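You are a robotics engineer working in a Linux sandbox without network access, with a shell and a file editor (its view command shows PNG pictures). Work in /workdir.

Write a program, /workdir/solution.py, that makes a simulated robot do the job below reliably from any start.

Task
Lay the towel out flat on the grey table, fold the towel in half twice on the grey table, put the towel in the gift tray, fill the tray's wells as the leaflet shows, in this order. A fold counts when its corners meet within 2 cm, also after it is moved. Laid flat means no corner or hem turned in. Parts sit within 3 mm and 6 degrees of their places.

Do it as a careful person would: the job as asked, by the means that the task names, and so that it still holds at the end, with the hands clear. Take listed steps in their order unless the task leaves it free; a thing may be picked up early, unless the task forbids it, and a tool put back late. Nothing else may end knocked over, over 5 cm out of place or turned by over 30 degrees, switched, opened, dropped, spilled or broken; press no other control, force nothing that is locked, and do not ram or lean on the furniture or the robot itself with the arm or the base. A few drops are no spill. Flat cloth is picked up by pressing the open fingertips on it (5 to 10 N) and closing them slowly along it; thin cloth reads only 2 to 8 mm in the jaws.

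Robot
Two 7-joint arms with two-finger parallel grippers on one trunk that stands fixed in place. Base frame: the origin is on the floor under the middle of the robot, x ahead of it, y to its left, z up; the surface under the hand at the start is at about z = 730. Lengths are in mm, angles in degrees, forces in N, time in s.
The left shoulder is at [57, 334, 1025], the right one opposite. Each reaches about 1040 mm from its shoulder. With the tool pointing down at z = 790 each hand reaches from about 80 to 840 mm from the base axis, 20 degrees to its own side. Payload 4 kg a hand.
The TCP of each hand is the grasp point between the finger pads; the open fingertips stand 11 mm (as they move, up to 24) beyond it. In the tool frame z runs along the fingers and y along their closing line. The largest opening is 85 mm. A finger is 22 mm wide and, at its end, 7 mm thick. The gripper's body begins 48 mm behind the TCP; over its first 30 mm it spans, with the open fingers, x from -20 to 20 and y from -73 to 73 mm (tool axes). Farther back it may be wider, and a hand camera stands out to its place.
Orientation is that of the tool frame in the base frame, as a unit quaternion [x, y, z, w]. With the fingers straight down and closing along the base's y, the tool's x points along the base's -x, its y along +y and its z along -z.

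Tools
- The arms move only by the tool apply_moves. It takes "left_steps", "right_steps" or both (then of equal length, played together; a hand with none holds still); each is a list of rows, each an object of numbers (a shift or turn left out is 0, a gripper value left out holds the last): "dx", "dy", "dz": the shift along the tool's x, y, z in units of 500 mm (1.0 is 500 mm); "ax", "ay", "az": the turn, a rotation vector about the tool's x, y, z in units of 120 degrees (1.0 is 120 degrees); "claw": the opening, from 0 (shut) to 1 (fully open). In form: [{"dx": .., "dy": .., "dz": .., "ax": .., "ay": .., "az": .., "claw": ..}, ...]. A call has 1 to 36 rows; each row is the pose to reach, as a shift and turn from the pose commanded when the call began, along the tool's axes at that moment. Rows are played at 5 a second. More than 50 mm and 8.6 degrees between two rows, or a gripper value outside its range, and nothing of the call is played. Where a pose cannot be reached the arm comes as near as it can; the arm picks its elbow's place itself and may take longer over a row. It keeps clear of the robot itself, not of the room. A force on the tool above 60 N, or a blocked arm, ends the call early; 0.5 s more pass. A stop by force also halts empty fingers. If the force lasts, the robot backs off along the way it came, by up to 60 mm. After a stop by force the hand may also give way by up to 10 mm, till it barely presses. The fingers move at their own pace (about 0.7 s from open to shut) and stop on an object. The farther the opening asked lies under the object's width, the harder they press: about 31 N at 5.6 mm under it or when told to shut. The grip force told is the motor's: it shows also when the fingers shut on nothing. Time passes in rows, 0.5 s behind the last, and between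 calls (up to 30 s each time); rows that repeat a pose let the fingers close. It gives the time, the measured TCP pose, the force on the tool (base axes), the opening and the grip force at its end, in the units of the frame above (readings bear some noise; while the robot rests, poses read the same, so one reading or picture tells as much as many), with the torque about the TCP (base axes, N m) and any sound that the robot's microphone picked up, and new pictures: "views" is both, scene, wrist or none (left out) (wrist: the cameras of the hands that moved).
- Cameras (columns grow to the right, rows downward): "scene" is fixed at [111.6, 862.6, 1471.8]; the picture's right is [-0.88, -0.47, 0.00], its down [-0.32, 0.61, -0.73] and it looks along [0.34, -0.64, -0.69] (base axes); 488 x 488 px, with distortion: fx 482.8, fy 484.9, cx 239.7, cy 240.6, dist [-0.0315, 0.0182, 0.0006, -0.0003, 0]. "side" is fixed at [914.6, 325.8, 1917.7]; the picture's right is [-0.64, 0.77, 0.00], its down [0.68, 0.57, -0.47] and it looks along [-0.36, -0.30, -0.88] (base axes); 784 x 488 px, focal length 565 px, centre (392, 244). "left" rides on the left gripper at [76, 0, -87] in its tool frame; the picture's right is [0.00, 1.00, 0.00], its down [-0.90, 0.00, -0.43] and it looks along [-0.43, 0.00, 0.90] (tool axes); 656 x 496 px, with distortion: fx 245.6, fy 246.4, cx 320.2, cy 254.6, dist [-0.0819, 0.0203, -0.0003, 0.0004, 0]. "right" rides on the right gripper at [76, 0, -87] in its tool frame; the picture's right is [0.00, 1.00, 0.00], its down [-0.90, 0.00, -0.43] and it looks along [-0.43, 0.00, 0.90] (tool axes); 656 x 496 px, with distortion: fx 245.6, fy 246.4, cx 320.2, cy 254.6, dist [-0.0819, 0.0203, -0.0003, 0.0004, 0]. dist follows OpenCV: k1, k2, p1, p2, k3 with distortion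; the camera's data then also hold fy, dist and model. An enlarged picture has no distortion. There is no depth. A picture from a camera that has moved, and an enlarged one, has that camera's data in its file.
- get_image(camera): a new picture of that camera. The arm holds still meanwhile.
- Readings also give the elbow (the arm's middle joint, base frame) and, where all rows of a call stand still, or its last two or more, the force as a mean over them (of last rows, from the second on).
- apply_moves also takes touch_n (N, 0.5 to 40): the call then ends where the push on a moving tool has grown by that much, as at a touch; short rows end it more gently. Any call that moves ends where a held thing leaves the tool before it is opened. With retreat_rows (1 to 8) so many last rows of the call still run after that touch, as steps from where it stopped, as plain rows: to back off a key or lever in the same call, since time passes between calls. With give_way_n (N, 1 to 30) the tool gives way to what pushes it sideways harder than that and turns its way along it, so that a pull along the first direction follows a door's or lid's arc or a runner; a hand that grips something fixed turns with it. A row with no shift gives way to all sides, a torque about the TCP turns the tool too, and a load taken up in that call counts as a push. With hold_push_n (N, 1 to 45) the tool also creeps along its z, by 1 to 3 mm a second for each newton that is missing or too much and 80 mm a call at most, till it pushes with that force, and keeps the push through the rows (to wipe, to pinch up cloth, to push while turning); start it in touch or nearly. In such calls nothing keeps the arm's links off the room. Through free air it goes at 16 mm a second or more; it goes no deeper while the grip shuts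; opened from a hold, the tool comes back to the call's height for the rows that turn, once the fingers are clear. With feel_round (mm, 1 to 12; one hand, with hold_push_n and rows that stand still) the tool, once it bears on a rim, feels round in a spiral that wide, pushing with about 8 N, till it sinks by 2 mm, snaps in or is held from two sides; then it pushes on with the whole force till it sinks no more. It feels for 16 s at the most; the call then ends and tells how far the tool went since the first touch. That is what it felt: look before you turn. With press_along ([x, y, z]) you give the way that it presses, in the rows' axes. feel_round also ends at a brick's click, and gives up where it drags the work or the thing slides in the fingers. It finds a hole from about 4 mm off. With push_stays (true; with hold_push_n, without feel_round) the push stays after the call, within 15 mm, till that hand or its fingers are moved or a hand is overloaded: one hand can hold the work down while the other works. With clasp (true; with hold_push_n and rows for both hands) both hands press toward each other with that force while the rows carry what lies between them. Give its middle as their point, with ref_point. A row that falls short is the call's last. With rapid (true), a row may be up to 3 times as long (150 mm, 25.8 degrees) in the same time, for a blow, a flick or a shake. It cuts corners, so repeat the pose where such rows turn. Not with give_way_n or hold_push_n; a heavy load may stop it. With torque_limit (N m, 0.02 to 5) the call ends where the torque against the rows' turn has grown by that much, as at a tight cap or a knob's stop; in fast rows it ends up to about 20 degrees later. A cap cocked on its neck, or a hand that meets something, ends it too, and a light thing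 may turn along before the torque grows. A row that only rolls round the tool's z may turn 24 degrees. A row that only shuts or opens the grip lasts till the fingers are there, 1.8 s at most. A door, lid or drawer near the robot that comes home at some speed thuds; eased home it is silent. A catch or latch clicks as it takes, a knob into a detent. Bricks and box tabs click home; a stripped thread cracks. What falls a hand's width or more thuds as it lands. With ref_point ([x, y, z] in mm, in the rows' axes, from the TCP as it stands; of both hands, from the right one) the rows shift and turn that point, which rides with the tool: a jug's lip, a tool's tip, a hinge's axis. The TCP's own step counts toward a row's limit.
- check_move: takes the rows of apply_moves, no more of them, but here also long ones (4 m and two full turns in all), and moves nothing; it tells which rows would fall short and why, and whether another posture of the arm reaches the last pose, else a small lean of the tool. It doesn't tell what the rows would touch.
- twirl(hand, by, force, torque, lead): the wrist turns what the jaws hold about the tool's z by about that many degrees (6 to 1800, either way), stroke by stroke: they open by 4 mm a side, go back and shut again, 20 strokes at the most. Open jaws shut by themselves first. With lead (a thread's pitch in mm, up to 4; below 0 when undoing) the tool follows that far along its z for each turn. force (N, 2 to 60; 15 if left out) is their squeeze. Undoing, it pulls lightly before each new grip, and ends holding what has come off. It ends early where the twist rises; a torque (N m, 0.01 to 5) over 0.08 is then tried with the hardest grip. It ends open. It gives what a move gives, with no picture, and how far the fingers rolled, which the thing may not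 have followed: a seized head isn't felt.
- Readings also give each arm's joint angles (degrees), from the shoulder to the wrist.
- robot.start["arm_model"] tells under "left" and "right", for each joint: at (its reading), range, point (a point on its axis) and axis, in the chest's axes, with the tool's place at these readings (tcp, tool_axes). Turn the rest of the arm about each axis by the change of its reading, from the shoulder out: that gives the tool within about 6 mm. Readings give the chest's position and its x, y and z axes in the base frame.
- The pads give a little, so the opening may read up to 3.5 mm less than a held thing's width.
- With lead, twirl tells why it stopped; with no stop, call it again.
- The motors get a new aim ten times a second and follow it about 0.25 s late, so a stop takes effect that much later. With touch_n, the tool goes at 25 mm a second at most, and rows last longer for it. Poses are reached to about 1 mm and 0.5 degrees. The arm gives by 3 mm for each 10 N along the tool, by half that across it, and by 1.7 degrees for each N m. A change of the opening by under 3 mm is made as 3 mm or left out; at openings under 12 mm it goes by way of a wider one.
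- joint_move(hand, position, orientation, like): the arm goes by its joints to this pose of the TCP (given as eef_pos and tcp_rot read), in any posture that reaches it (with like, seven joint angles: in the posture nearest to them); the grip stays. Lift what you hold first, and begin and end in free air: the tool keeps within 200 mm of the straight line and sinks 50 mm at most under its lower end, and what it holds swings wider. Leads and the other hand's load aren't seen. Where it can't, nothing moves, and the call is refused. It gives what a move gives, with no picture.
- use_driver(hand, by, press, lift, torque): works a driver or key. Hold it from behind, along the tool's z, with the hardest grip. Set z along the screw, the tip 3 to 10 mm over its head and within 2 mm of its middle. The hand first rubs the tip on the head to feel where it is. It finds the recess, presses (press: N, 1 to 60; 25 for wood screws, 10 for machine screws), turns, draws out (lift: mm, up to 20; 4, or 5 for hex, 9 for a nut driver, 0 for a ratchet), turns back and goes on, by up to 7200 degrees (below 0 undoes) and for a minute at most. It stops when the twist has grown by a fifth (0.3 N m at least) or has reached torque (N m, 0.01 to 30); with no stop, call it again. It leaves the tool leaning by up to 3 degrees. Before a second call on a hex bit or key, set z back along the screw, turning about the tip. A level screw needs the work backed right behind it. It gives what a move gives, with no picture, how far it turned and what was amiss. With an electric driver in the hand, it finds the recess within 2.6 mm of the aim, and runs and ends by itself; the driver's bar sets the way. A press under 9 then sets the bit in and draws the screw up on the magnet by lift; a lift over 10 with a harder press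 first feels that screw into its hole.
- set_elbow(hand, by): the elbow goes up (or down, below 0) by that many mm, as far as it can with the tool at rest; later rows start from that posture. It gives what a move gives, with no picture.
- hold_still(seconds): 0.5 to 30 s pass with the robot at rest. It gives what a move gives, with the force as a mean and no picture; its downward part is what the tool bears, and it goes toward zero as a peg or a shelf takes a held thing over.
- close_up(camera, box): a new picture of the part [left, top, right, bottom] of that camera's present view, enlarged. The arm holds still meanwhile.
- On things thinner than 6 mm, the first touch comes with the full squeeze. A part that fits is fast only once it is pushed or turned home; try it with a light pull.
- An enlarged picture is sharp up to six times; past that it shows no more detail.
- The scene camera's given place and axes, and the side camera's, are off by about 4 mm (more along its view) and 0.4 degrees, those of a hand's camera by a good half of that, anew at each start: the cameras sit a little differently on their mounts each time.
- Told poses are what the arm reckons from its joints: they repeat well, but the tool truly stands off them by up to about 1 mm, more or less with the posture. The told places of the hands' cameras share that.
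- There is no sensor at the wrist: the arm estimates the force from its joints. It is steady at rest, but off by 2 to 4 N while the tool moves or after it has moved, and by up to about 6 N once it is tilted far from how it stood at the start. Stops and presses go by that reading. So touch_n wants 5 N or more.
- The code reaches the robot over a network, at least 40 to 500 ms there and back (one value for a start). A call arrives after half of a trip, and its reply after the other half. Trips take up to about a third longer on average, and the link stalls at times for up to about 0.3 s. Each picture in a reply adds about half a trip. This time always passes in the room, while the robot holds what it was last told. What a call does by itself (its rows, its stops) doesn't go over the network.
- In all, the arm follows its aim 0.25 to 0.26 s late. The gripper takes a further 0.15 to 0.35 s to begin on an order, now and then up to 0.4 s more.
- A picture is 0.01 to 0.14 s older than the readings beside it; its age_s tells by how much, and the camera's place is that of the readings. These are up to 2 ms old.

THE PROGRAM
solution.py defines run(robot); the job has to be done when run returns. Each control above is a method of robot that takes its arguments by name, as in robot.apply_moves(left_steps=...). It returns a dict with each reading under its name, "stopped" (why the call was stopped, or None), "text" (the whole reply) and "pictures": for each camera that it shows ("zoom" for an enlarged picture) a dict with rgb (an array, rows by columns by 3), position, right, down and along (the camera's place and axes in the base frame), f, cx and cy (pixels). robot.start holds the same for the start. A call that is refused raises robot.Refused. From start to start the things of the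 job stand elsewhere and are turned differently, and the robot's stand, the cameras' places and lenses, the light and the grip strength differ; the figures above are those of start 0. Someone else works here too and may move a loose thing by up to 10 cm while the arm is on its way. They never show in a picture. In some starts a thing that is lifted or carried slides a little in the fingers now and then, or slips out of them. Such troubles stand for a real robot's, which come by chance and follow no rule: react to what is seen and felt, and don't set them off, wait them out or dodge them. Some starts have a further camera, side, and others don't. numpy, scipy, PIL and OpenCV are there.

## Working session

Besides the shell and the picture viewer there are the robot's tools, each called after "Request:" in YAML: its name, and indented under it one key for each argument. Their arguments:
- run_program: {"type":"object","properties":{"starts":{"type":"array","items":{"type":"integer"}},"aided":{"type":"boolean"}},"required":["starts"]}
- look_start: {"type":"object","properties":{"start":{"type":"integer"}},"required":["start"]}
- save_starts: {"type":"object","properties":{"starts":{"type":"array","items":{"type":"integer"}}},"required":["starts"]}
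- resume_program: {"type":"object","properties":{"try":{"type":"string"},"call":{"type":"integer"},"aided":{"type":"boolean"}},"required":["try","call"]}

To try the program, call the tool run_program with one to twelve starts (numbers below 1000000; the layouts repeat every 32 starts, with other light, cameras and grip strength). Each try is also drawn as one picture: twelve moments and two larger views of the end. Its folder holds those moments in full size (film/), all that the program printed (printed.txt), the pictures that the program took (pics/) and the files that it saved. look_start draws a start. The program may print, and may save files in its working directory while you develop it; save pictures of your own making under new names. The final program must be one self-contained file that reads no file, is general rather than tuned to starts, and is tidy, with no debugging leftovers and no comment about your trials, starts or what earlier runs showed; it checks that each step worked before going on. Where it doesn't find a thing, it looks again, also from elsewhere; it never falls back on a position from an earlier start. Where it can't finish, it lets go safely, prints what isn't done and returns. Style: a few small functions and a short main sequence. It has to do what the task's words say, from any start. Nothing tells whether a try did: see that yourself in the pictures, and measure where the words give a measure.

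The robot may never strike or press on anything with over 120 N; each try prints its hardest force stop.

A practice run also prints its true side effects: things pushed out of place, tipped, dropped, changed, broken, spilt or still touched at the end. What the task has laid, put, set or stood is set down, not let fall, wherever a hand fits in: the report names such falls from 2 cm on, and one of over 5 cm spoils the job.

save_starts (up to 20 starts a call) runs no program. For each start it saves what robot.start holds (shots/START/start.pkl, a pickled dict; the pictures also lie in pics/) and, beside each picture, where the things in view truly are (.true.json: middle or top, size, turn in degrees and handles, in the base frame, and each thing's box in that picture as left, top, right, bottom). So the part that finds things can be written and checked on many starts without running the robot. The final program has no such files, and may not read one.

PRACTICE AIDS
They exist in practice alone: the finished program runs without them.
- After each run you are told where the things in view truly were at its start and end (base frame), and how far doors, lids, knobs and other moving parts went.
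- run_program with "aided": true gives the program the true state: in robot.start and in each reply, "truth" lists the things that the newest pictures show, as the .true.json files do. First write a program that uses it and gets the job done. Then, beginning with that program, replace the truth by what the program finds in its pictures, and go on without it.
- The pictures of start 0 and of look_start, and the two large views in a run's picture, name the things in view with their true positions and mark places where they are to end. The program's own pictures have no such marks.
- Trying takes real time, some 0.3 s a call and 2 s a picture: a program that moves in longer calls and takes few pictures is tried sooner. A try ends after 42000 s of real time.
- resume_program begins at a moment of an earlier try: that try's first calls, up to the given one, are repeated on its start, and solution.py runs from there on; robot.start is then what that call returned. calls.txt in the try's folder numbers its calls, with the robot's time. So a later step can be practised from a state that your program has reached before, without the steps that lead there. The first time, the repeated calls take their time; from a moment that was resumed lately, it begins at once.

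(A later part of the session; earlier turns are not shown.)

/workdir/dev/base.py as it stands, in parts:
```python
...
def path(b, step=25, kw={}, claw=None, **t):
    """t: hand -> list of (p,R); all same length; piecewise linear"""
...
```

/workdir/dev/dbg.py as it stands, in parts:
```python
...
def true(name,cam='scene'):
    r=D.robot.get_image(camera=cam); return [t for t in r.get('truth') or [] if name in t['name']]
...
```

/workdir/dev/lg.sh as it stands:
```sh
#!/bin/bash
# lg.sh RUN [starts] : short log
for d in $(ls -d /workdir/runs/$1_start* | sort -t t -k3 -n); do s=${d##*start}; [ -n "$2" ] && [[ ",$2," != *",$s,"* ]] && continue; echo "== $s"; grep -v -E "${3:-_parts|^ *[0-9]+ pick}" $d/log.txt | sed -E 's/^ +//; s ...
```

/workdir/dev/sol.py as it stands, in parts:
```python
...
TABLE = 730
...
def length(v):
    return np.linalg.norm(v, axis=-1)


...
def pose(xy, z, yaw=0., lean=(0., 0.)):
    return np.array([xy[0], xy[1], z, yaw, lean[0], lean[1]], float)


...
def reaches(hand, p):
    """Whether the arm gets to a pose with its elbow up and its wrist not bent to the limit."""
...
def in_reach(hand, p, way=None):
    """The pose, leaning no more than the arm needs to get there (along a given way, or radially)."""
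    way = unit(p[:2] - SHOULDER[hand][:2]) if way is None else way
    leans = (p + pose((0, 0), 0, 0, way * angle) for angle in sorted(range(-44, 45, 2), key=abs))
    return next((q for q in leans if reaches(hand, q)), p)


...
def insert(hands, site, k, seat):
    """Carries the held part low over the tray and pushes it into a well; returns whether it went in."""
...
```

```bash
cd /workdir; cat src/d_seeparts.py src/e_parts.py
```

```text
# ---------------------------------------------------------------- seeing the parts

THREAD = {"teal": (-.4, 0), "yellow": (.1, -.7), "cream": (0, -.15)}      # tints of red and blue


class Part:
    """A spool, block or soap bar: its middle, the bearing of its first side, and its sides with the upright one last.

    The first side of a part that lies is the one that should be upright.
    """

    def __init__(self, kind, xy, turn, size, threads=(), doubt=0.):
        self.kind, self.name, self.xy, self.turn, self.size = kind, kind, xy, turn, size
        self.threads, self.doubt = list(threads), doubt

    @property
    def stands(self):
        return self.size[2] == SIZE[self.kind][2]


def onto(cam, points, z):
    """Where points appear on a level plane."""
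    rays = points - cam["position"]
    return cam["position"][:2] + rays[:, :2] * (z - cam["position"][2]) / rays[:, 2:]


def fit_block(plan, patch, kind, fallen):
    """The block whose outline best covers a patch; it stands unless it may have fallen."""
    ways = heading(np.arange(0, 360, 7.5))
    ring = plan.places(outline(patch))
    extent, fits = (ring @ ways).max(0), []
    wide, deep, high = SIZE[kind]
    for size in {SIZE[kind], (high, wide, deep), (high, deep, wide)} if kind in fallen else [SIZE[kind]]:
        box = np.array(list(itertools.product((-.5, .5), (-.5, .5), (0, 1)))) * size

        def misfit(v):
            corners = np.column_stack([v[:2] + box[:, :2] @ turning(v[2]).T, TABLE + box[:, 2]])
            return np.append((onto(plan.cam, corners, plan.z) @ ways).max(0) + v[3] - extent, 2 * v[3])

        turn = min(range(0, 180, 6), key=lambda a: abs(misfit(np.array([*ring.mean(0), a, 0]))).sum())
        fit = optimize.least_squares(misfit, [*ring.mean(0), turn, 0], loss="soft_l1", f_scale=.5)
        fits.append(Part(kind, fit.x[:2], fit.x[2], size, doubt=abs(fit.fun).mean() + .2 * (size != SIZE[kind])))
    return min(fits, key=lambda part: part.doubt)


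def blocks_in(cam, low, high, fallen):
    """Cedar blocks and soap bars: patches of their colour, with or without the faces that the light has paled."""
    plan = Plan(cam, low, high, TABLE + 22, 1.5)
    bright, red, blue = tints(plan.rgb)
    glare = morph(bright, cv2.MORPH_TOPHAT, 30) > .2
    colours = {"cedar": ((red > .15) & (blue < 0) & (-blue < 1.3 * red), (red > .1) & (blue < 0) & (-blue < 2 * red),
                         red - blue > .17),
               "soap": ((blue > .12) & (red > .04), (blue > .12) & (red > .04), red + 2 * blue > .18)}
    for kind, (pure, typical, pale) in colours.items():
        for mask in (pure, pure | pale, pure | pale | glare):
            for patch in blobs(morph(morph(mask, cv2.MORPH_CLOSE, 2), cv2.MORPH_OPEN, 2), 1000):
                if typical[patch].mean() > .2 and patch.sum() < 12000 and plan.shows_whole(patch):
                    yield fit_block(plan, patch, kind, fallen)


def thread_of(plan, xy):
    """The colour of a standing spool's thread, if the camera sees past its flange."""
    facing = bearing(plan.cam["position"][:2] - xy)
    points = np.array([[*(xy + 12 * heading(facing + a)), TABLE + z] for a in (-30, 0, 30) for z in range(8, 36, 3)])
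    places = onto(plan.cam, points, plan.z)
    places = places[length(places - xy) > 18]
    return [[np.median(plan.at(image, places)) for image in tints(plan.rgb)[1:]]] if len(places) > 5 else []


def spools_in(cam, low, high):
    """Standing spools, known by the dark bore in their bright flange."""
    plan = Plan(cam, low, high, TABLE + SIZE["spool"][2], 2)
    bright, red, blue = tints(plan.rgb)
    smooth = cv2.GaussianBlur(bright, (0, 0), 1.5)
    ring = cv2.circle(np.zeros((49, 49), np.uint8), (24, 24), 19, 1, 9)
    flange = cv2.erode(np.where(plan.seen, smooth, -1), ring, borderValue=-1)
    depth = (flange - smooth) * (flange > -.25) * (cv2.dilate(abs(red), ring) < .2) * (cv2.dilate(blue, ring) < .15)
    for row, column in np.argwhere((depth > .28) & (depth == cv2.dilate(depth, disc(24)))):
        around = np.s_[max(row - 14, 0):row + 15, max(column - 14, 0):column + 15]
        weight = np.clip(flange[row, column] - depth[row, column] / 2 - smooth[around], 0, depth[row, column] / 4)
        xy = np.average(plan.xy[around].reshape(-1, 2), axis=0, weights=weight.ravel())
        unevenness = cv2.dilate(smooth, ring)[row, column] - flange[row, column]
        yield Part("spool", xy, 0, SIZE["spool"], thread_of(plan, xy), 4 * unevenness / depth[row, column])


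def lying_spools_in(cam, low, high, name, others):
    """The spool of this colour if it lies: thread with an edge on either side, between two pale flanges."""
    plan = Plan(cam, low, high, TABLE + 20)
    maps = bright, red, blue = tints(plan.rgb)
    thread = {"teal": red < -.12, "yellow": blue < -.7, "cream": (abs(red) < .2) & (abs(blue + .22) < .25)}[name]
    thread &= np.all([plan.seen] + [length(plan.xy - part.xy) > 22 for part in others], axis=0)
    slopes, pale = np.stack(np.gradient(maps, axis=(2, 1)), -1), bright + np.minimum(blue, 0)
    grid, matches = np.dstack(np.meshgrid(np.arange(-30, 31), np.arange(-30, 31))), []

    def mean(image, turn, middle, half):
        box = (abs(grid @ turning(turn) - middle) < half).all(-1)
        return cv2.filter2D(image.astype(np.float32), -1, box / box.sum())

    for turn in range(0, 180, 6):
        on, off = (np.tanh(12 * np.linalg.norm(slopes @ way, axis=0)) for way in turning(turn).T)
        sides, ends = (morph(np.maximum(edge, 0), cv2.MORPH_DILATE, 2) for edge in (off - on, on - off))
        match = mean(thread, turn, (0, 0), (16, 10))
        for s in (1, -1):
            flange = mean(pale, turn, (21 * s, 0), (1.5, 11)) - mean(pale, turn, (13 * s, 0), (3, 10))
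            match *= mean(sides, turn, (0, 13 * s), (16, 1)) * mean(ends, turn, (23 * s, 0), (1, 12))
            match *= np.clip(.5 + 2 * flange, 0, 1)
        matches.append((match.max(), turn, plan.xy.reshape(-1, 2)[match.argmax()]))
    match, turn, xy = max(matches, key=lambda found: found[0])
    D.spool = match
    if match > .1:
        yield Part("spool", xy, turn, SIZE["spool"][::-1], [THREAD[name]], 2.5 - 2 * match)


def merged(parts):
    """The best of the sightings at each place, with all the thread colours seen there."""
    kept = []
    for part in sorted((p for p in parts if p.doubt < 2.5), key=lambda p: p.doubt):
        twin = next((p for p in kept if length(p.xy - part.xy) < 22), None)
        if twin:
            twin.threads += part.threads
        else:
            kept.append(part)
    return kept


def parts_in(cam, low, high, fallen):
    """The parts that a picture shows in a rectangle, the surest first; only those named as fallen may lie."""
    parts = merged([*spools_in(cam, low, high), *blocks_in(cam, low, high, fallen)])
    return merged(parts + [p for name in SPOOLS if name in fallen for p in lying_spools_in(cam, low, high, name, parts)])


def named(parts, wanted):
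    """No more of the surest parts than are wanted; the spools get the names that suit their threads best."""
    names = [name for name in wanted if name in SPOOLS]
    spools = [p for p in parts if p.kind == "spool"][:len(names)]
    known = [p for p in spools if p.threads]
    order = min(itertools.permutations(names, len(known)),
                key=lambda order: sum(length(np.mean(p.threads, 0) - THREAD[n]) ** 2 for p, n in zip(known, order)))
    for part, name in zip(known, order):
        part.name = name
    return spools + sum(([p for p in parts if p.kind == kind][:wanted.count(kind)] for kind in ("cedar", "soap")), [])


# ---------------------------------------------------------------- handling the parts

HOLD = 17                    # how much of a part's top the fingers take for a well


def is_loose(site, part):
    """Whether a part is on the free table, not in the tray, on the leaflet or past an edge."""
    x, y = part.xy
    return x > site.near and site.right < y < site.left and (x < site.far or y > site.right + 340)


def survey(hands, site, wanted, fallen=()):
    """The loose parts on the table, looked for from more places till the wanted ones are there."""
    seen = []
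    for y in site.right + np.array([470, 160, 340]):
        for x in site.near + np.array([160, 440]):
            low, high = np.array([x - 185, y - 200]), np.array([x + 185, min(site.left + 15, y + 260)])
            cam = hands.look("left" if y > -150 else "right", low, high, 400)
            seen = merged(seen + [part for part in parts_in(cam, low, high, fallen) if is_loose(site, part)])
        parts = named(seen, wanted)
        if sorted(part.name for part in parts) == sorted(wanted) and max(part.doubt for part in parts) < 1.5:
            break
    return parts


def grip_pose(hand, part, others):
    """The grip from above that keeps the fingers farthest from other parts."""
    easy = easy_yaw(hand, part.xy)
    if part.kind == "spool" and part.stands:
        yaws = easy + np.arange(-90, 90, 15)
    else:
        turns = (0, 90) if part.size[0] == part.size[1] else (90 * (part.size[0] < part.size[1]),)
        yaws = [nearest(part.turn + turn, easy, 180) for turn in turns]

    def placed(yaw):
        return in_reach(hand, pose(part.xy, TABLE + max(7, part.size[2] - 28), yaw), heading(yaw))

    def merit(yaw):
        fingers = [part.xy + side * 28 * heading(yaw + 90) for side in (1, -1)]
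        room = min([60] + [length(other.xy - f) - max(other.size[:2]) / 2 for other in others for f in fingers])
        return min(room, 30) - abs(yaw - easy) / 20 - length(placed(yaw)[4:]) / 2

    return placed(max(yaws, key=merit))


def look_again(hands, hand, part, above):
    """Looks at a part from a pose above it and follows it if it has moved; returns whether it is there."""
    for _ in range(4):
        hands.travel({hand: above(part)}, claw=85)
        low, high = part.xy - 70, part.xy + 70
        seen = parts_in(hands.zoom(hand, low, high, TABLE + 25), low, high, () if part.stands else [part.name])
        seen = min((p for p in seen if p.kind == part.kind), key=lambda p: length(p.xy - part.xy), default=None)
        if seen is None or length(seen.xy - part.xy) > 30:
            return False
        moved = length(seen.xy - part.xy)
        part.xy, part.turn, part.size = seen.xy, seen.turn, seen.size
        if moved < 12:
            return True
    return False


def grasp(hands, hand, goal, width):
    """Comes down over a part and grips it; returns whether the fingers hold something that wide."""
    hands.move({hand: [shifted(goal, z=55), shifted(goal, z=36)]}, claw=width + 22)
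    if not hands.move({hand: goal}, step=12):
        hands.grip([hand], width - 8)
        if abs(hands.width(hand) - width + 1) < 4:
            return True
    let_go(hands, [hand], width + 22)
    return False


def clearance(part, others, goal):
    """How high a part has to be lifted on its straight way to a place."""
    way = np.linspace(part.xy, goal, 40)
    return 55 if any(length(way - other.xy).min() < 42 + max(other.size[:2]) / 1.5 for other in others) else 10


def carry(hands, hand, part, others, xy, turn=None):
    """Stands a part somewhere else on the table."""
    if not look_again(hands, hand, part, lambda p: shifted(grip_pose(hand, p, others), z=90)):
        return False
    grip, width = grip_pose(hand, part, others), min(part.size[:2])
    if not grasp(hands, hand, grip, width):
        return False
    yaw = grip[3] + bearing(xy - SHOULDER[hand][:2]) - bearing(part.xy - SHOULDER[hand][:2])
    if turn is not None and not (part.kind == "spool" and part.stands):
        yaw = nearest(grip[3] + turn - part.turn, easy_yaw(hand, xy), 180)
    goal, up = pose(xy, grip[2], yaw, turning(yaw - grip[3]) @ grip[4:]), clearance(part, others, xy)
    stopped = hands.move({hand: [shifted(grip, z=10), shifted(grip, z=up), shifted(goal, z=up), shifted(goal, z=6),
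                                 shifted(goal, z=.5)]}, step=30, wait=1)
    let_go(hands, [hand], width + 20)
    part.xy, part.turn = xy, part.turn + yaw - grip[3]
    return not stopped


def stand_up(hands, part):
    """Grips a part that lies along y with the left hand leaning far over, and swings it upright."""
    if not look_again(hands, "left", part, lambda p: in_reach("left", pose(p.xy, TABLE + 120, 90))) or part.stands:
        return
    yaw, width = nearest(part.turn, 90, 180), part.size[1]
    if abs(yaw - 90) > 35:
        return
    grip = pose(part.xy - 5 * heading(yaw), TABLE + part.size[2] / 2, yaw, -58 * heading(yaw))
    upright = pose(part.xy, TABLE + SIZE[part.kind][2] / 2 - 6, yaw, 32 * heading(yaw))
    hands.travel({"left": shifted(grip, z=70)})
    if grasp(hands, "left", grip, width):
        if not hands.move({"left": [shifted(grip, z=22), shifted(upright, z=14)]}, wait=1):
            hands.move({"left": shifted(upright, z=-8)}, step=2, touch_n=5)
        hands.grip(["left"], width + 24)
        hands.lift(["left"], 90, step=25)


def in_the_way(site, xy):
    return xy[1] < site.right + 560 and xy[0] < site.far + 70


def stand_aside(hands, site, part, parts):
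    """Carries a part to the roomiest place nearby that the towel does not need."""
    others = [p for p in parts if p is not part]
    places = map(np.array, itertools.product(np.arange(site.near + 50, site.near + 560, 15),
                                             np.arange(site.right + 380, site.left - 45, 15)))
    places = [xy for xy in places if not in_the_way(site, xy - 20) and 290 < length(xy - SHOULDER["left"][:2]) < 700]
    xy = max(places, key=lambda xy: min([80] + [length(xy - p.xy) for p in others]) - length(xy - part.xy) / 30)
    return carry(hands, "left", part, others, xy)


def clear_room(hands, site):
    """Stands the parts aside that are where the towel is to lie."""
    parts, fallen = survey(hands, site, NAMES), set()
    for _ in range(12):
        part = next((p for p in parts if in_the_way(site, p.xy)), None)
        if part is None:
            return
        if not stand_aside(hands, site, part, parts):
            fallen.add(part.name)
            parts = survey(hands, site, NAMES, fallen)
    raise Failed("no room could be made for the towel")


# ---------------------------------------------------------------- filling the wells

def well_in_view(hands, site, k):
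    """Where the right hand's camera sees a well, and how clearly."""
    xy = site.well(k)
    cam = hands.zoom("right", xy - 45, xy + 45, RIM)
    tray, contrast = fit_wells(cam, site.tray, [k])
    return xy + tray[:2] - site.tray[:2], contrast


def measure_well(hands, site, k):
    """Fixes the tray's place by a well, seen from straight above with the hand turned both ways."""
    views = []
    for yaw in (-90, -270):
        hands.travel({"right": in_reach("right", pose(site.well(k), RIM + 75, yaw))}, claw=85)
        views.append(well_in_view(hands, site, k))
    (first, second), contrasts = zip(*views)
    site.tray[:2] += (first + second) / 2 - site.well(k)
    return min(contrasts) > .3 and length(first - second) < 12


def take_centred(hands, part, lean):
    """Grips a part's top with the right hand, first crosswise so that it stands in the middle of the fingers."""
    if not (look_again(hands, "right", part, lambda p: in_reach("right", pose(p.xy, TABLE + 120, -180))) and part.stands):
        return False
    turn = 0 if part.kind == "spool" else part.turn + 90 * (part.size[0] < part.size[1])
    yaw, height = nearest(turn, -180, 180 if part.kind == "soap" else 90), TABLE + part.size[2] - HOLD
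    if not grasp(hands, "right", pose(part.xy, height, yaw + 90), max(part.size[:2])):
        return False
    hands.grip(["right"], 85)
    hands.move({"right": pose(part.xy, height, yaw, lean)})
    hands.grip(["right"], min(part.size[:2]) - 8)
    return abs(hands.width("right") - min(part.size[:2]) + 1) < 4


def insert(hands, site, k, seat):
    """Carries the held part low over the tray and pushes it into a well; returns whether it went in."""
    start, over, width = hands.aim["right"], shifted(seat, z=RIM - WELL_FLOOR), hands.width("right")
    edge = pose((start[0], min(start[1], site.right + 45)), start[2] + 8, *seat[3:4], seat[4:])
    beside = shifted(over, turning(site.tray[2]) @ (-15, 55), 8)
    if hands.move({"right": [shifted(start, z=8), edge, shifted(edge, z=30), beside]}, step=25):
        return False
    if length(well_in_view(hands, site, k)[0] - seat[:2]) > 7:
        return False
    if hands.move({"right": [shifted(over, (0, 45), 8), shifted(over, z=8), shifted(over, z=4)]}, step=15, wait=1):
        return False
    hands.move({"right": shifted(seat, z=-3)}, step=3, touch_n=5)
    for tries_left in (2, 1, 0):
        if abs(hands.width("right") - width) > 3:
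            return False
        if hands.measured("right", -180)[2] < seat[2] + 7:
            return True
        if tries_left:
            hands.move({"right": hands.aim["right"]}, wait=1, hold_push_n=8, feel_round=3)
    return False


def put_back(hands, site, part):
    """Stands a part that the right hand still holds where it was taken."""
    if hands.width("right") > min(part.size[:2]) - 5:
        here, home = hands.aim["right"], pose(part.xy, TABLE + part.size[2] - HOLD, hands.aim["right"][3], hands.aim["right"][4:])
        hands.move({"right": [shifted(here, z=home[2] + 62 - here[2]), shifted(home, z=62), shifted(home, z=12)]}, step=30)
        hands.move({"right": shifted(home, z=-1)}, step=4, touch_n=5)
    let_go(hands, ["right"], min(part.size[:2]) + 20)


def fallen_in_tray(hands, site, k):
    """The part meant for a well if it has fallen into or onto the tray, seen last from right above it."""
    part, middle, kind = None, site.tray[:2], "spool" if NAMES[k] in SPOOLS else NAMES[k]
    for height in (400, 330):
        low, high = middle - 200, middle + 200
        parts = [p for p in parts_in(hands.look("right", low, high, height), low, high, [NAMES[k]])
                 if p.kind == kind and (abs(site.from_tray(p.xy)) < TRAY / 2 + 10).all()
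                 and all(length(p.xy - site.well(j)) > 18 for j in range(k))]
        if not parts:
            break
        part, middle = parts[0], parts[0].xy
    return part


def fish_out(hands, site, part):
    """Takes a part out of the tray, with the fingers clear of the walls, and sets it down at the relay."""
    inside = site.from_tray(part.xy)
    on_strip, round_top = inside[1] < WELL_ROW + 25, part.kind == "spool" and part.stands

    def merit(way):
        fingers = inside + np.outer((1, -1), (way[1] / 2 + 16) * heading(way[0] + 90 - site.tray[2]))
        room = abs(fingers[:, 1] - WELL_ROW).min() - 25 if on_strip else ((135, 111) - abs(fingers - BED)).min() - 5
        return min(room, 0) - way[1] / 9

    turn = site.tray[2] if round_top else part.turn
    yaw, width = max((turn, part.size[1]), (turn + 90, part.size[0]), key=merit)
    yaw = nearest(yaw, easy_yaw("right", part.xy), 180)
    grip = in_reach("right", pose(part.xy, RIM + 5 if on_strip else TRAY_FLOOR + 14, yaw), heading(yaw))
    hands.travel({"right": shifted(grip, z=55), **hands.out_of_way("right", site.relay()[1])}, claw=width + 20)
    hands.move({"right": grip}, step=5, touch_n=6)
    hands.grip(["right"], 18)
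    if hands.width("right") > 22:
        high, down = RIM + 60 - grip[2], pose(site.relay(), grip[2], yaw, grip[4:])
        if not hands.move({"right": [shifted(grip, z=high), shifted(down, z=high), shifted(down, z=10)]}, step=25):
            hands.move({"right": shifted(down, z=TABLE + 2 - grip[2])}, step=3, touch_n=5)
    let_go(hands, ["right"], width + 20)


def to_relay(hands, site, name, parts):
    """Brings a part of this name to the relay, upright; returns it, or None where the table needs a new look."""
    relay = site.relay()
    part = min((p for p in parts if p.name == name), key=lambda p: length(p.xy - relay), default=None)
    crowding = [p for p in parts if p is not part and length(p.xy - relay) < 85]
    if part is None or not all(stand_aside(hands, site, p, parts) for p in crowding):
        return None
    turn = site.tray[2] if part.stands else 90
    if length(part.xy - relay) > 25 or not part.stands and abs(nearest(turn - part.turn, 0, 180)) > 25:
        hand = "left" if length(part.xy - SHOULDER["left"][:2]) < 700 or part.xy[1] > 0 else "right"
        if not carry(hands, hand, part, [p for p in parts if p is not part], relay, turn):
            return None
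    return part if part.stands else stand_up(hands, part)


def fill_well(hands, site, k, part):
    if not measure_well(hands, site, k):
        return False
    yaw = site.tray[2] - 180
    seat = in_reach("right", pose(site.well(k), WELL_FLOOR + part.size[2] - HOLD, yaw), heading(yaw))
    if take_centred(hands, part, seat[4:]) and insert(hands, site, k, seat):
        let_go(hands, ["right"], min(part.size) + 10)
        return True
    put_back(hands, site, part)
    return False


def fill_wells(hands, site):
    parts = survey(hands, site, NAMES)
    for k, name in enumerate(NAMES):
        for _ in range(10):
            part = to_relay(hands, site, name, parts)
            if part and fill_well(hands, site, k, part):
                parts.remove(part)
                break
            if part:
                site.measure_tray(hands, k)
            fallen = fallen_in_tray(hands, site, k)
            if fallen:
                fish_out(hands, site, fallen)
            parts = survey(hands, site, NAMES[k:], [name])
        else:
            raise Failed(f"well {k + 1} ({name}) and those after it are still empty")
```

```bash
cd /workdir; cat dev/mksol.sh; dev/mksol.sh; cat > dev/rc.py <<'E'
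import sys,glob,json; sys.path.insert(0,'/workdir/dev')
from sol import *
def need(xy,up):
    p=pose(xy,TABLE+up,90); q=in_reach('left',in_reach('left',p,Y))
    return '%3d'%length(q[4:]) if reaches('left',q) else ' --'
for s in range(32):
    f=glob.glob(f'/workdir/shots/{s}/**/*.true.json',recursive=True)
    T=[t for g in f for t in (lambda d:d if isinstance(d,list) else d.get('things',d))(json.load(open(g))) if 'tray' in t['name']]
    if not T: print(s,'none',f[:1]); continue
    x,y=T[0]['centre'][:2]
    print(s,int(x),int(y),'yaw',round(T[0].get('yaw',0)),'| -Y',need((x-103,y-6),19),'| +Y',need((x-103,y-72),140),need((x-103,y+58),19))
E
python3 dev/rc.py
```

```text
#!/bin/bash
cd /workdir; cat src/a_core.py src/b_site.py src/c_cloth.py src/d_seeparts.py src/e_parts.py src/f_main.py > dev/sol.pyTraceback (most recent call last):
  File "/workdir/dev/rc.py", line 10, in <module>
    x,y=T[0]['centre'][:2]
        ~~~~^^^^^^^^^^
KeyError: 'centre'
```

```bash
cd /workdir; ls shots/0 shots/0/*/ | head -20; python3 -c "
import json,glob
d=json.load(open(glob.glob('shots/0/**/*.true.json',recursive=True)[0])); print([t for t in (d if isinstance(d,list) else d.get('things',d)) if 'tray' in t['name']])"
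```

```text
shots/0:
pics
start.pkl

shots/0/pics/:
000_left.json
000_left.png
000_left.true.json
000_right.json
000_right.png
000_right.true.json
000_scene.json
000_scene.png
000_scene.true.json
000_side.json
000_side.png
000_side.true.json
[{'name': 'gift tray', 'top': [475.0, -249.0, 735.0], 'size': [222.0, 270.0], 'yaw': -90.0}, {'name': 'gift tray leaflet', 'centre': [790.0, -116.0, 863.0], 'size': [420.0, 193.0, 265.0], 'yaw': -92.0, 'tilt': 0, 'foot_top_z': [730.0, 995.0], 'box': [144, 246, 372, 446]}, {'name': 'gift tray', 'centre': [475.0, -275.0, 745.0], 'size': [286.0, 282.0, 30.0], 'yaw': -90.0, 'tilt': 0, 'foot_top_z': [730.0, 760.0], 'box': [232, 150, 399, 282]}]
```

```bash
cd /workdir; sed -i "s/if 'tray' in t\['name'\]\]/if t['name']=='gift tray' and 'centre' in t]/" dev/rc.py; python3 dev/rc.py
```

```text
0 475 -275 yaw -90 | -Y   0 | +Y  10   0
1 475 -375 yaw -90 | -Y  12 | +Y  28   2
2 525 -125 yaw -90 | -Y   0 | +Y   0   0
3 575 -275 yaw -90 | -Y   6 | +Y  20   0
4 475 -325 yaw -90 | -Y   4 | +Y  18   0
5 475 -275 yaw -90 | -Y   0 | +Y  10   0
6 425 -375 yaw -90 | -Y   8 | +Y  24   0
7 425 -325 yaw -90 | -Y   0 | +Y  16   0
8 425 -425 yaw -90 | -Y  18 | +Y  32   6
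9 375 -425 yaw -90 | -Y  14 | +Y  28   4
10 475 -375 yaw -90 | -Y  12 | +Y  28   2
11 425 -25 yaw -90 | -Y   0 | +Y   0   0
12 375 -475 yaw -90 | -Y  24 | +Y  38  12
13 475 -75 yaw -90 | -Y   0 | +Y   0   0
14 475 -375 yaw -90 | -Y  12 | +Y  28   2
15 425 -475 yaw -90 | -Y  26 | +Y  42  16
16 475 -375 yaw -90 | -Y  12 | +Y  28   2
17 425 -625 yaw -90 | -Y  -- | +Y  --  44
18 375 -475 yaw -90 | -Y  24 | +Y  38  12
19 575 -275 yaw -90 | -Y   6 | +Y  20   0
20 425 -325 yaw -90 | -Y   0 | +Y  16   0
21 375 -375 yaw -90 | -Y   6 | +Y  20   0
22 475 -275 yaw -90 | -Y   0 | +Y  10   0
23 425 -525 yaw -90 | -Y  36 | +Y  --  24
24 475 -375 yaw -90 | -Y  12 | +Y  28   2
25 475 -375 yaw -90 | -Y  12 | +Y  28   2
26 425 -325 yaw -90 | -Y   0 | +Y  16   0
27 475 -375 yaw -90 | -Y  12 | +Y  28   2
28 475 -275 yaw -90 | -Y   0 | +Y  10   0
29 475 -275 yaw -90 | -Y   0 | +Y  10   0
30 375 -425 yaw -90 | -Y  14 | +Y  28   4
31 475 -375 yaw -90 | -Y  12 | +Y  28   2
```

```bash
cd /workdir; cat dev/z1.py; echo; echo ----; cat dev/z2.py; dev/lg.sh 050 | cut -c1-130 | head -90
```

```text
def land(h,way,goal,gap,hang,P,tag,SLIP=18,OPEN=36):
    m=mid(h); square=length(gap)*(Y*np.sign(gap[1]) if way[0] else X*np.sign(gap[0]))
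    go(h,[(m,hang/2,gap),(m,hang,square)],wait=3); rep(h,'hang '+tag,1); snap('hang',(*m,830),330)
    P=[(goal-way*b,up,square) for b,up in P]
    go(h,P[:1],wait=10); go(h,P[1:],18)
    shares=np.array([.25,.5,.75,1,1,1]); h.play({k:[shifted(h.aim[k],SLIP*t*way) for t in shares] for k in BOTH},4+OPEN*shares,{}); h.lift(BOTH,70,step=20); rep(h,'laid '+tag,1)
def rough(h,site):
    q=exact_corners(h,site); ends=(q[[0,1]]+q[[3,2]])/2; u=unit(ends[1]-ends[0]); d=130
    sp=pair_of(ends[0]+15*u,ends[1]-14*u,0); n=min(sp,key=lambda k:sp[k][0]); sp[n][2]+=UP1
    pinch(h,sp,44)
    land(h,-Y,np.array([site.near+150,site.right+95]),gap_of(h),157,[(d+160,d+12),(d+60,d-20),(d*.55,d*.55),(20,25),(0,9)],'rough')
def correct(h,site):
    t=see_towel(h,site); q=t.corners(); C=q[1]
    side=t.ring[(abs(t.ring[:,0]-C[0])<25)&(t.ring[:,1]>C[1]+15)&(t.ring[:,1]<C[1]+125)]
    a=cv2.fitLine(side.astype(np.float32),cv2.DIST_L1,0,.01,.01).ravel()[:2]; a=a*np.sign(a[1]); inward=across(a)
    sp=pair_of(C+IN0*a+DEEP*inward,C+(146-IN1)*a+DEEP*inward,.5)
    pinch(h,sp,DEEP+12,inward); snap('scoop',(*mid(h),740),250)
    goal=np.array([site.far-65,site.right+190]); e=goal[0]-site.near
    land(h,X,goal,gap_of(h),227,[(e+25,217-CUT),(e+25,155-CUT),(e-60,145-CUT),(20,25),(0,14)],'corr',SLIP2,OPEN2)
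def run(robot):
    h=Hands(robot); site=site_of(*SITE); D.folding=1
    if ROUGH: rough(h,site)
    for _ in range(N): correct(h,site)
    see_towel(h,site)
SITE=(425,-375);UP1=4;IN0=14;IN1=12;DEEP=44;CUT=20;SLIP2=0;OPEN2=60;N=2;ROUGH=1

----
def run(robot):
    h=Hands(robot); site=site_of(*SITE); D.folding=1
    q=exact_corners(h,site); ends=(q[[0,1]]+q[[3,2]])/2+OFF*Y; u=unit(ends[1]-ends[0]); d=130
    sp=pair_of(ends[0]+DEEP*u,ends[1]-14*u,0); n=min(sp,key=lambda k:sp[k][0])
    sp[n]=on_cloth(n,ends[0]+DEEP*u,.3,nearest(bearing(u)+90,easy_yaw(n,ends[0]),180))
    o=np.linspace(DEEP+12,0,15); ways={k:list(closing(p,o,u*(k==n))) for k,p in sp.items()}
    if RISE: ways[n]=[shifted(p,z=RISE*np.clip((DEEP-w)/12,0,1)) for p,w in zip(ways[n],o)]
    shut(h,ways,o); snap('scoop',(*ends[0],740),160)
    go(h,[(mid(h),20,gap_of(h))]); 
    if OUT: h.move({n:shifted(h.aim[n],-OUT*u)})
    land(h,-Y,np.array([site.near+150,site.right+95]),157,[(d+160,d+12),(d+60,d-20),(d*.55,d*.55),(20,25),(0,9)],'2',0)
    see_towel(h,site)
SITE=(425,-375);DEEP=44;OFF=0;RISE=0;OUT=0
== 0
8 site [476.0,-278.0,0.0] 1.50 291.0 629.0 -135.0 567.0
15 survey yellow:0.0 cream:0.0 teal:0.0 cedar:0.4 cedar:0.4 soap:0.2
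85 s07 0.21 [168,155,162,329] blunt 65 open 0.20 
85 hem 0.00 span 248
98 pinch l(498,134) w 4.3 r(425,-58) w 3.1
127 stretch 217:-0.1 385:1.4 397:0.2 409:0.9 421:2.2 433:3.9 w 4.1 2.9
140 s08 0.45 [245,467,163,146] blunt 66 open 0.45 
140 hem 0.72 span 314
153 pinch l(584,309) w 8.9 r(448,55) w 3.1
162 stretch 300:0.0 312:1.7 324:3.6 336:5.6 w 5.3 2.9
176 s09 0.68 [220,368,186,373] blunt 17 open 0.67 
176 hem 0.78 span 399
189 pinch l(493,277) w 2.4 r(405,-65) w 2.9
194 stretch 365:1.0 w 2.4 2.9
200 to edge
207 s10 0.72 [221,408,195,403] blunt 4 open 0.74 
216 draw_in
220 s11 0.99 [294,406,292,413] blunt 5 open 0.99 
231 L off -0.1 -1.7
245 pinch l(597,131) w 8.9 r(334,129) w 2.4
251 L hang1 10,33,-18 5,3,6 mean 3,-6,-183 w 2.9 2.4
257 L turned 7,35,-17 6,2,4 mean 5,-5,-183 w 2.9 2.4
269 L old 2,42,-1 -3,7,1 mean 8,170,-7 w 2.9 2.4
283 L flat -4,25,-2 -4,6,1 mean 10,175,-6 w 2.9 2.4
297 L edge -6,21,-2 -3,0,1 mean 9,175,-6 w 2.9 2.4
312 L flat -4,25,-2 -3,6,1 mean 10,175,-6 w 2.9 2.4
326 L edge -5,21,-2 -3,0,1 mean 10,175,-6 w 2.9 2.4
335 s14 0.50 [210,292,203,300] blunt 9 open 0.50 -21,-5 0,3
361 pinch l(580,50) w 2.9 r(404,67) w 4.3
372 pinch l(580,50) w 3.1 r(404,67) w 8.9
383 pinch l(580,50) w 4.3 r(404,67) w 4.3
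388 L hang2 -21,15,15 -5,5,-2 10,-9,-9 15,-12,-3 max 48 mean -103,8,-95 w 4.1 4.3
400 L old -19,-6,-1 -4,6,2 14,8,-1 10,-8,-1 max 36 mean -106,90,-7 w 4.1 4.3
414 L flat -19,-8,-1 -5,6,3 13,8,-1 10,-7,-1 max 35 mean -107,90,-7 w 4.1 4.3
426 L flat -19,-8,-1 -5,6,3 13,9,-1 10,-7,-1 max 36 mean -107,90,-7 w 4.1 4.3
443 SHORT l [521,143,739,270,0,0] at [484,142,758,270] r [521,-33,739,90,0,0] at [469,-32,762,88] row 17 (row 17: joint 7 at its e
443 L edge -22,-13,-1 -6,3,4 13,7,0 15,3,-2 max 40 mean -108,77,-26 w 3.6 4.3
454 SHORT l [521,143,739,275,0,0] at [452,143,770,275] r [521,-33,739,93,0,0] at [443,-32,773,92] row 15 (row 15: joint 7 at its e
454 L edge -21,-13,-2 -6,4,4 13,6,0 15,2,-2 max 39 mean -108,72,-38 w 3.6 4.3
456 SHORT l [470,143,770,275,0,0] at [456,143,770,275] r [461,-32,773,92,0,0] at [444,-34,772,92] n: row 1 (row 1: joint 7 at its 
468 s18 0.22 [90,205,149,203] blunt 13 open 0.22 max 39
473 s19 0.22 [90,205,151,202] blunt 12 open 0.22 max 39
487 pinch l(384,69) w 4.3
501 trail left
505 shake_out
509 s20 0.30 [84,276,150,228] blunt 12 open 0.30 
509 hem 0.00 span 307
522 pinch l(499,185) w 6.0 r(490,-72) w 3.6
530 stretch 269:1.5 281:4.5 293:10.1 w 4.8 3.1
545 s21 0.33 [154,338,83,217] blunt 10 open 0.33 
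545 hem 0.00 span 328
558 pinch l(569,241) w 7.7 r(585,-30) w 4.3
566 stretch 283:2.2 295:6.6 307:12.4 w 6.0 4.3
580 s22 0.29 [121,343,188,99] blunt 64 open 0.30 
580 hem 0.00 span 317
593 pinch l(477,95) w 1.9
608 trail left
611 shake_out
615 s23 0.36 [58,408,177,351] blunt 50 open 0.36 
615 hem 0.00 span 380
628 pinch l(523,261) w 2.9 r(472,-72) w 3.1
639 STOP row 2 (left hand): the held thing left the tool at [461.1,320.6,1104.8] [459.5,-101.2,1103.7]
641 stretch 348:0.5 360:-0.7 372:1.6 384:1.8 396:1.2 408:2.9 w 1.2 3.1
654 s24 0.24 [282,144,197,115] blunt 46 open 0.23 
654 hem 0.00 span 276
670 pinch l(354,-54) w 3.1 r(579,-57) w 4.3
674 SHORT l [460,223,1080,-90,0,0] at [437,193,1045,-77] r [460,-3,1080,-270,0,0] at [475,-12,1060,-263] w 14 (row 14: joint 6,7 a
697 trail left
704 s25 0.28 [163,346,154,177] blunt 28 open 0.28 
704 hem 0.00 span 343
717 pinch l(414,180) w 4.3
730 trail left
735 shake_out
739 s26 0.33 [144,267,125,209] blunt 28 open 0.32 
739 hem 0.00 span 295
752 pinch l(487,148) w 4.3 r(449,-95) w 9.6
778 stretch 257:-0.5 401:0.7 413:1.2 425:0.5 437:1.6 449:1.7 w 2.4 7.2
791 s27 0.49 [265,461,232,0] blunt 75 open 0.48 
791 hem 0.40 span 353
804 pinch l(599,329) w 2.9 r(500,69) w 4.1
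811 stretch 290:0.8 302:2.0 314:6.5 w 2.9 4.1
826 s28 0.67 [180,378,208,406] blunt 10 open 0.66 
826 hem 0.78 span 410
838 pinch l(420,272) w 2.4 r(493,-88) w 2.9
844 stretch 379:0.9 w 2.4 2.9
850 to edge
857 s29 0.79 [205,405,238,417] blunt 6 open 0.82 
866 draw_in
870 s30 0.97 [246,402,288,397] blunt 6 open 0.95 
```

```bash
cd /workdir; for r in 049 050; do for d in runs/${r}_start*; do grep -A8 -E "L off|fold off" $d/log.txt | grep -E "off|pinch l.* r|L edge|open 0.[45]" | grep -B1 -A2 -E "off" | sed -E 's/ +/ /g; s/lean 0 //g; s/_towel//; s/share.*open//' | cut -c1-90 | tr '\n' '|' | sed "s#^#${d##*/} #; s/$/\n/" | cut -c1-600; done; done
```

```text
049_start0  674 fold off [-2.8, -2.9]| 693 s26 #295  0.51 8,13 -3,-11| 719 pinch l(568,49) w 2.4 F 10 r(390,50) w 10.3 F 9| 730 pinch l(568,49) w 2.9 F 8 r(390,50) w 10.3 F 11| 1357 fold off [-1.6, -3.6]| 1376 s49 #575  0.53 36,-33 -12,29| 1380 s50 #578  0.53 36,-33 -12,29|
049_start11  243 fold off [1.8, 0.8]| 261 s18 #124  0.50 -6,-5 7,-2| 287 pinch l(518,298) w 2.3 F 8 r(337,301) w 4.0 F 6|
049_start15  574 fold off [1.4, -6.1]| 593 s34 #264  0.51 -20,-17 5,-2| 618 pinch l(337,-141) w 4.4 F 9 r(517,-137) w 8.4 F 9|
049_start2  517 fold off [-1.4, 2.0]| 536 s28 #257  0.50 -9,-11 16,9| 558 pinch l(624,198) w 2.7 F 6 r(444,200) w 3.7 F 4|
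049_start23  634 fold off [-0.7, -1.1]| 652 s35 #301  0.50 6,6 -8,1| 674 pinch l(337,-187) w 3.2 F 7 r(513,-185) w 3.2 F 10| 683 pinch l(337,-187) w 4.5 F 8 r(513,-185) w 3.2 F 7| 1237 fold off [-1.4, 0.8]| 1255 s58 #567  0.51 12,-17 -45,12| 1278 pinch l(340,-192) w 3.2 F 8 r(517,-190) w 3.5 F 15|
049_start9  292 fold off [-1.0, -1.4]| 310 s19 #140  0.52 11,9 -7,-6| 337 pinch l(289,-84) w 8.4 F 8 r(467,-85) w 3.2 F 8| 348 pinch l(289,-84) w 8.4 F 7 r(467,-85) w 8.8 F 6| 1573 fold off [0.0, -0.6]| 1594 s59 #657  0.52 -3,-2 4,5| 1620 pinch l(290,-87) w 4.0 F 14 r(468,-84) w 4.8 F 10|
050_start0  231 L off -0.1 -1.7| 245 pinch l(597,131) w 8.9 F 8 r(334,129) w 2.4 F 3| 297 L edge -6,21,-2 -3,0,1 mean 9,175,-6 w 2.9 2.4| 326 L edge -5,21,-2 -3,0,1 mean 10,175,-6 w 2.9 2.4| 973 L off 4.5 -3.6| 986 pinch l(594,76) w 3.1 F 6 r(331,80) w 2.4 F 6| 1038 L edge -9,3,3 -16,-6,17 mean -1,185,0 w 2.4 2.4|
050_start12  184 L off 2.9 2.3| 195 pinch l(232,-81) w 3.2 F 4 r(497,-76) w 2.8 F 0| 243 L edge -3,-3,-4 -11,-1,-6 mean 3,191,-3 w 2.8 2.8| 270 L edge -3,-2,-4 -11,-1,-6 mean 3,190,-2 w 2.8 2.8| 714 L off -2.1 -0.5| 725 pinch l(233,-84) w 4.0 F 8 r(498,-84) w 2.8 F 5| 773 L edge -2,-2,1 -8,-1,16 mean 12,184,-2 w 2.4 2.8|
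050_start13  576 L off 1.5 0.3| 588 pinch l(592,327) w 2.9 F 3 r(328,322) w 2.9 F 2| 638 L edge -6,-1,-3 0,-2,-1 mean -6,190,-7 w 2.9 2.9|
050_start15  346 L off -2.9 1.0| 357 pinch l(280,-90) w 2.7 F 8 r(543,-90) w 2.7 F 2| 406 L edge 6,-3,-3 4,-3,-2 mean 4,189,-5 w 2.7 2.7| 433 L edge 6,-3,-3 4,-3,-2 mean 4,189,-5 w 2.7 2.7| 1234 L off 6.1 -2.7| 1245 pinch l(283,-90) w 2.7 F 8 r(546,-79) w 2.7 F 3| 1294 L edge -10,0,-5 -6,0,-9 mean 5,190,-4 w 2.7 2.7|
050_start19  550 L off -2.9 -3.5| 563 pinch l(698,129) w 2.4 F 4 r(434,123) w 6.5 F 4| 613 L edge -27,0,-1 -4,-4,-11 mean -1,182,-4 w 2.4 2.4|
050_start6  214 L off -1.0 3.0| 227 pinch l(548,19) w 2.9 F 4 r(281,14) w 2.9 F 8| 280 L edge 6,3,3 9,0,5 mean -5,189,-6 w 2.3 2.9| 310 L edge 5,3,3 8,0,5 mean -5,189,-6 w 2.3 2.9| 750 L off 2.7 -1.2| 762 pinch l(564,23) w 2.3 F 4 r(301,45) w 2.3 F 7| 818 L edge 8,-2,-1 4,1,-1 mean -4,189,-4 w 2.3 2.3|
```

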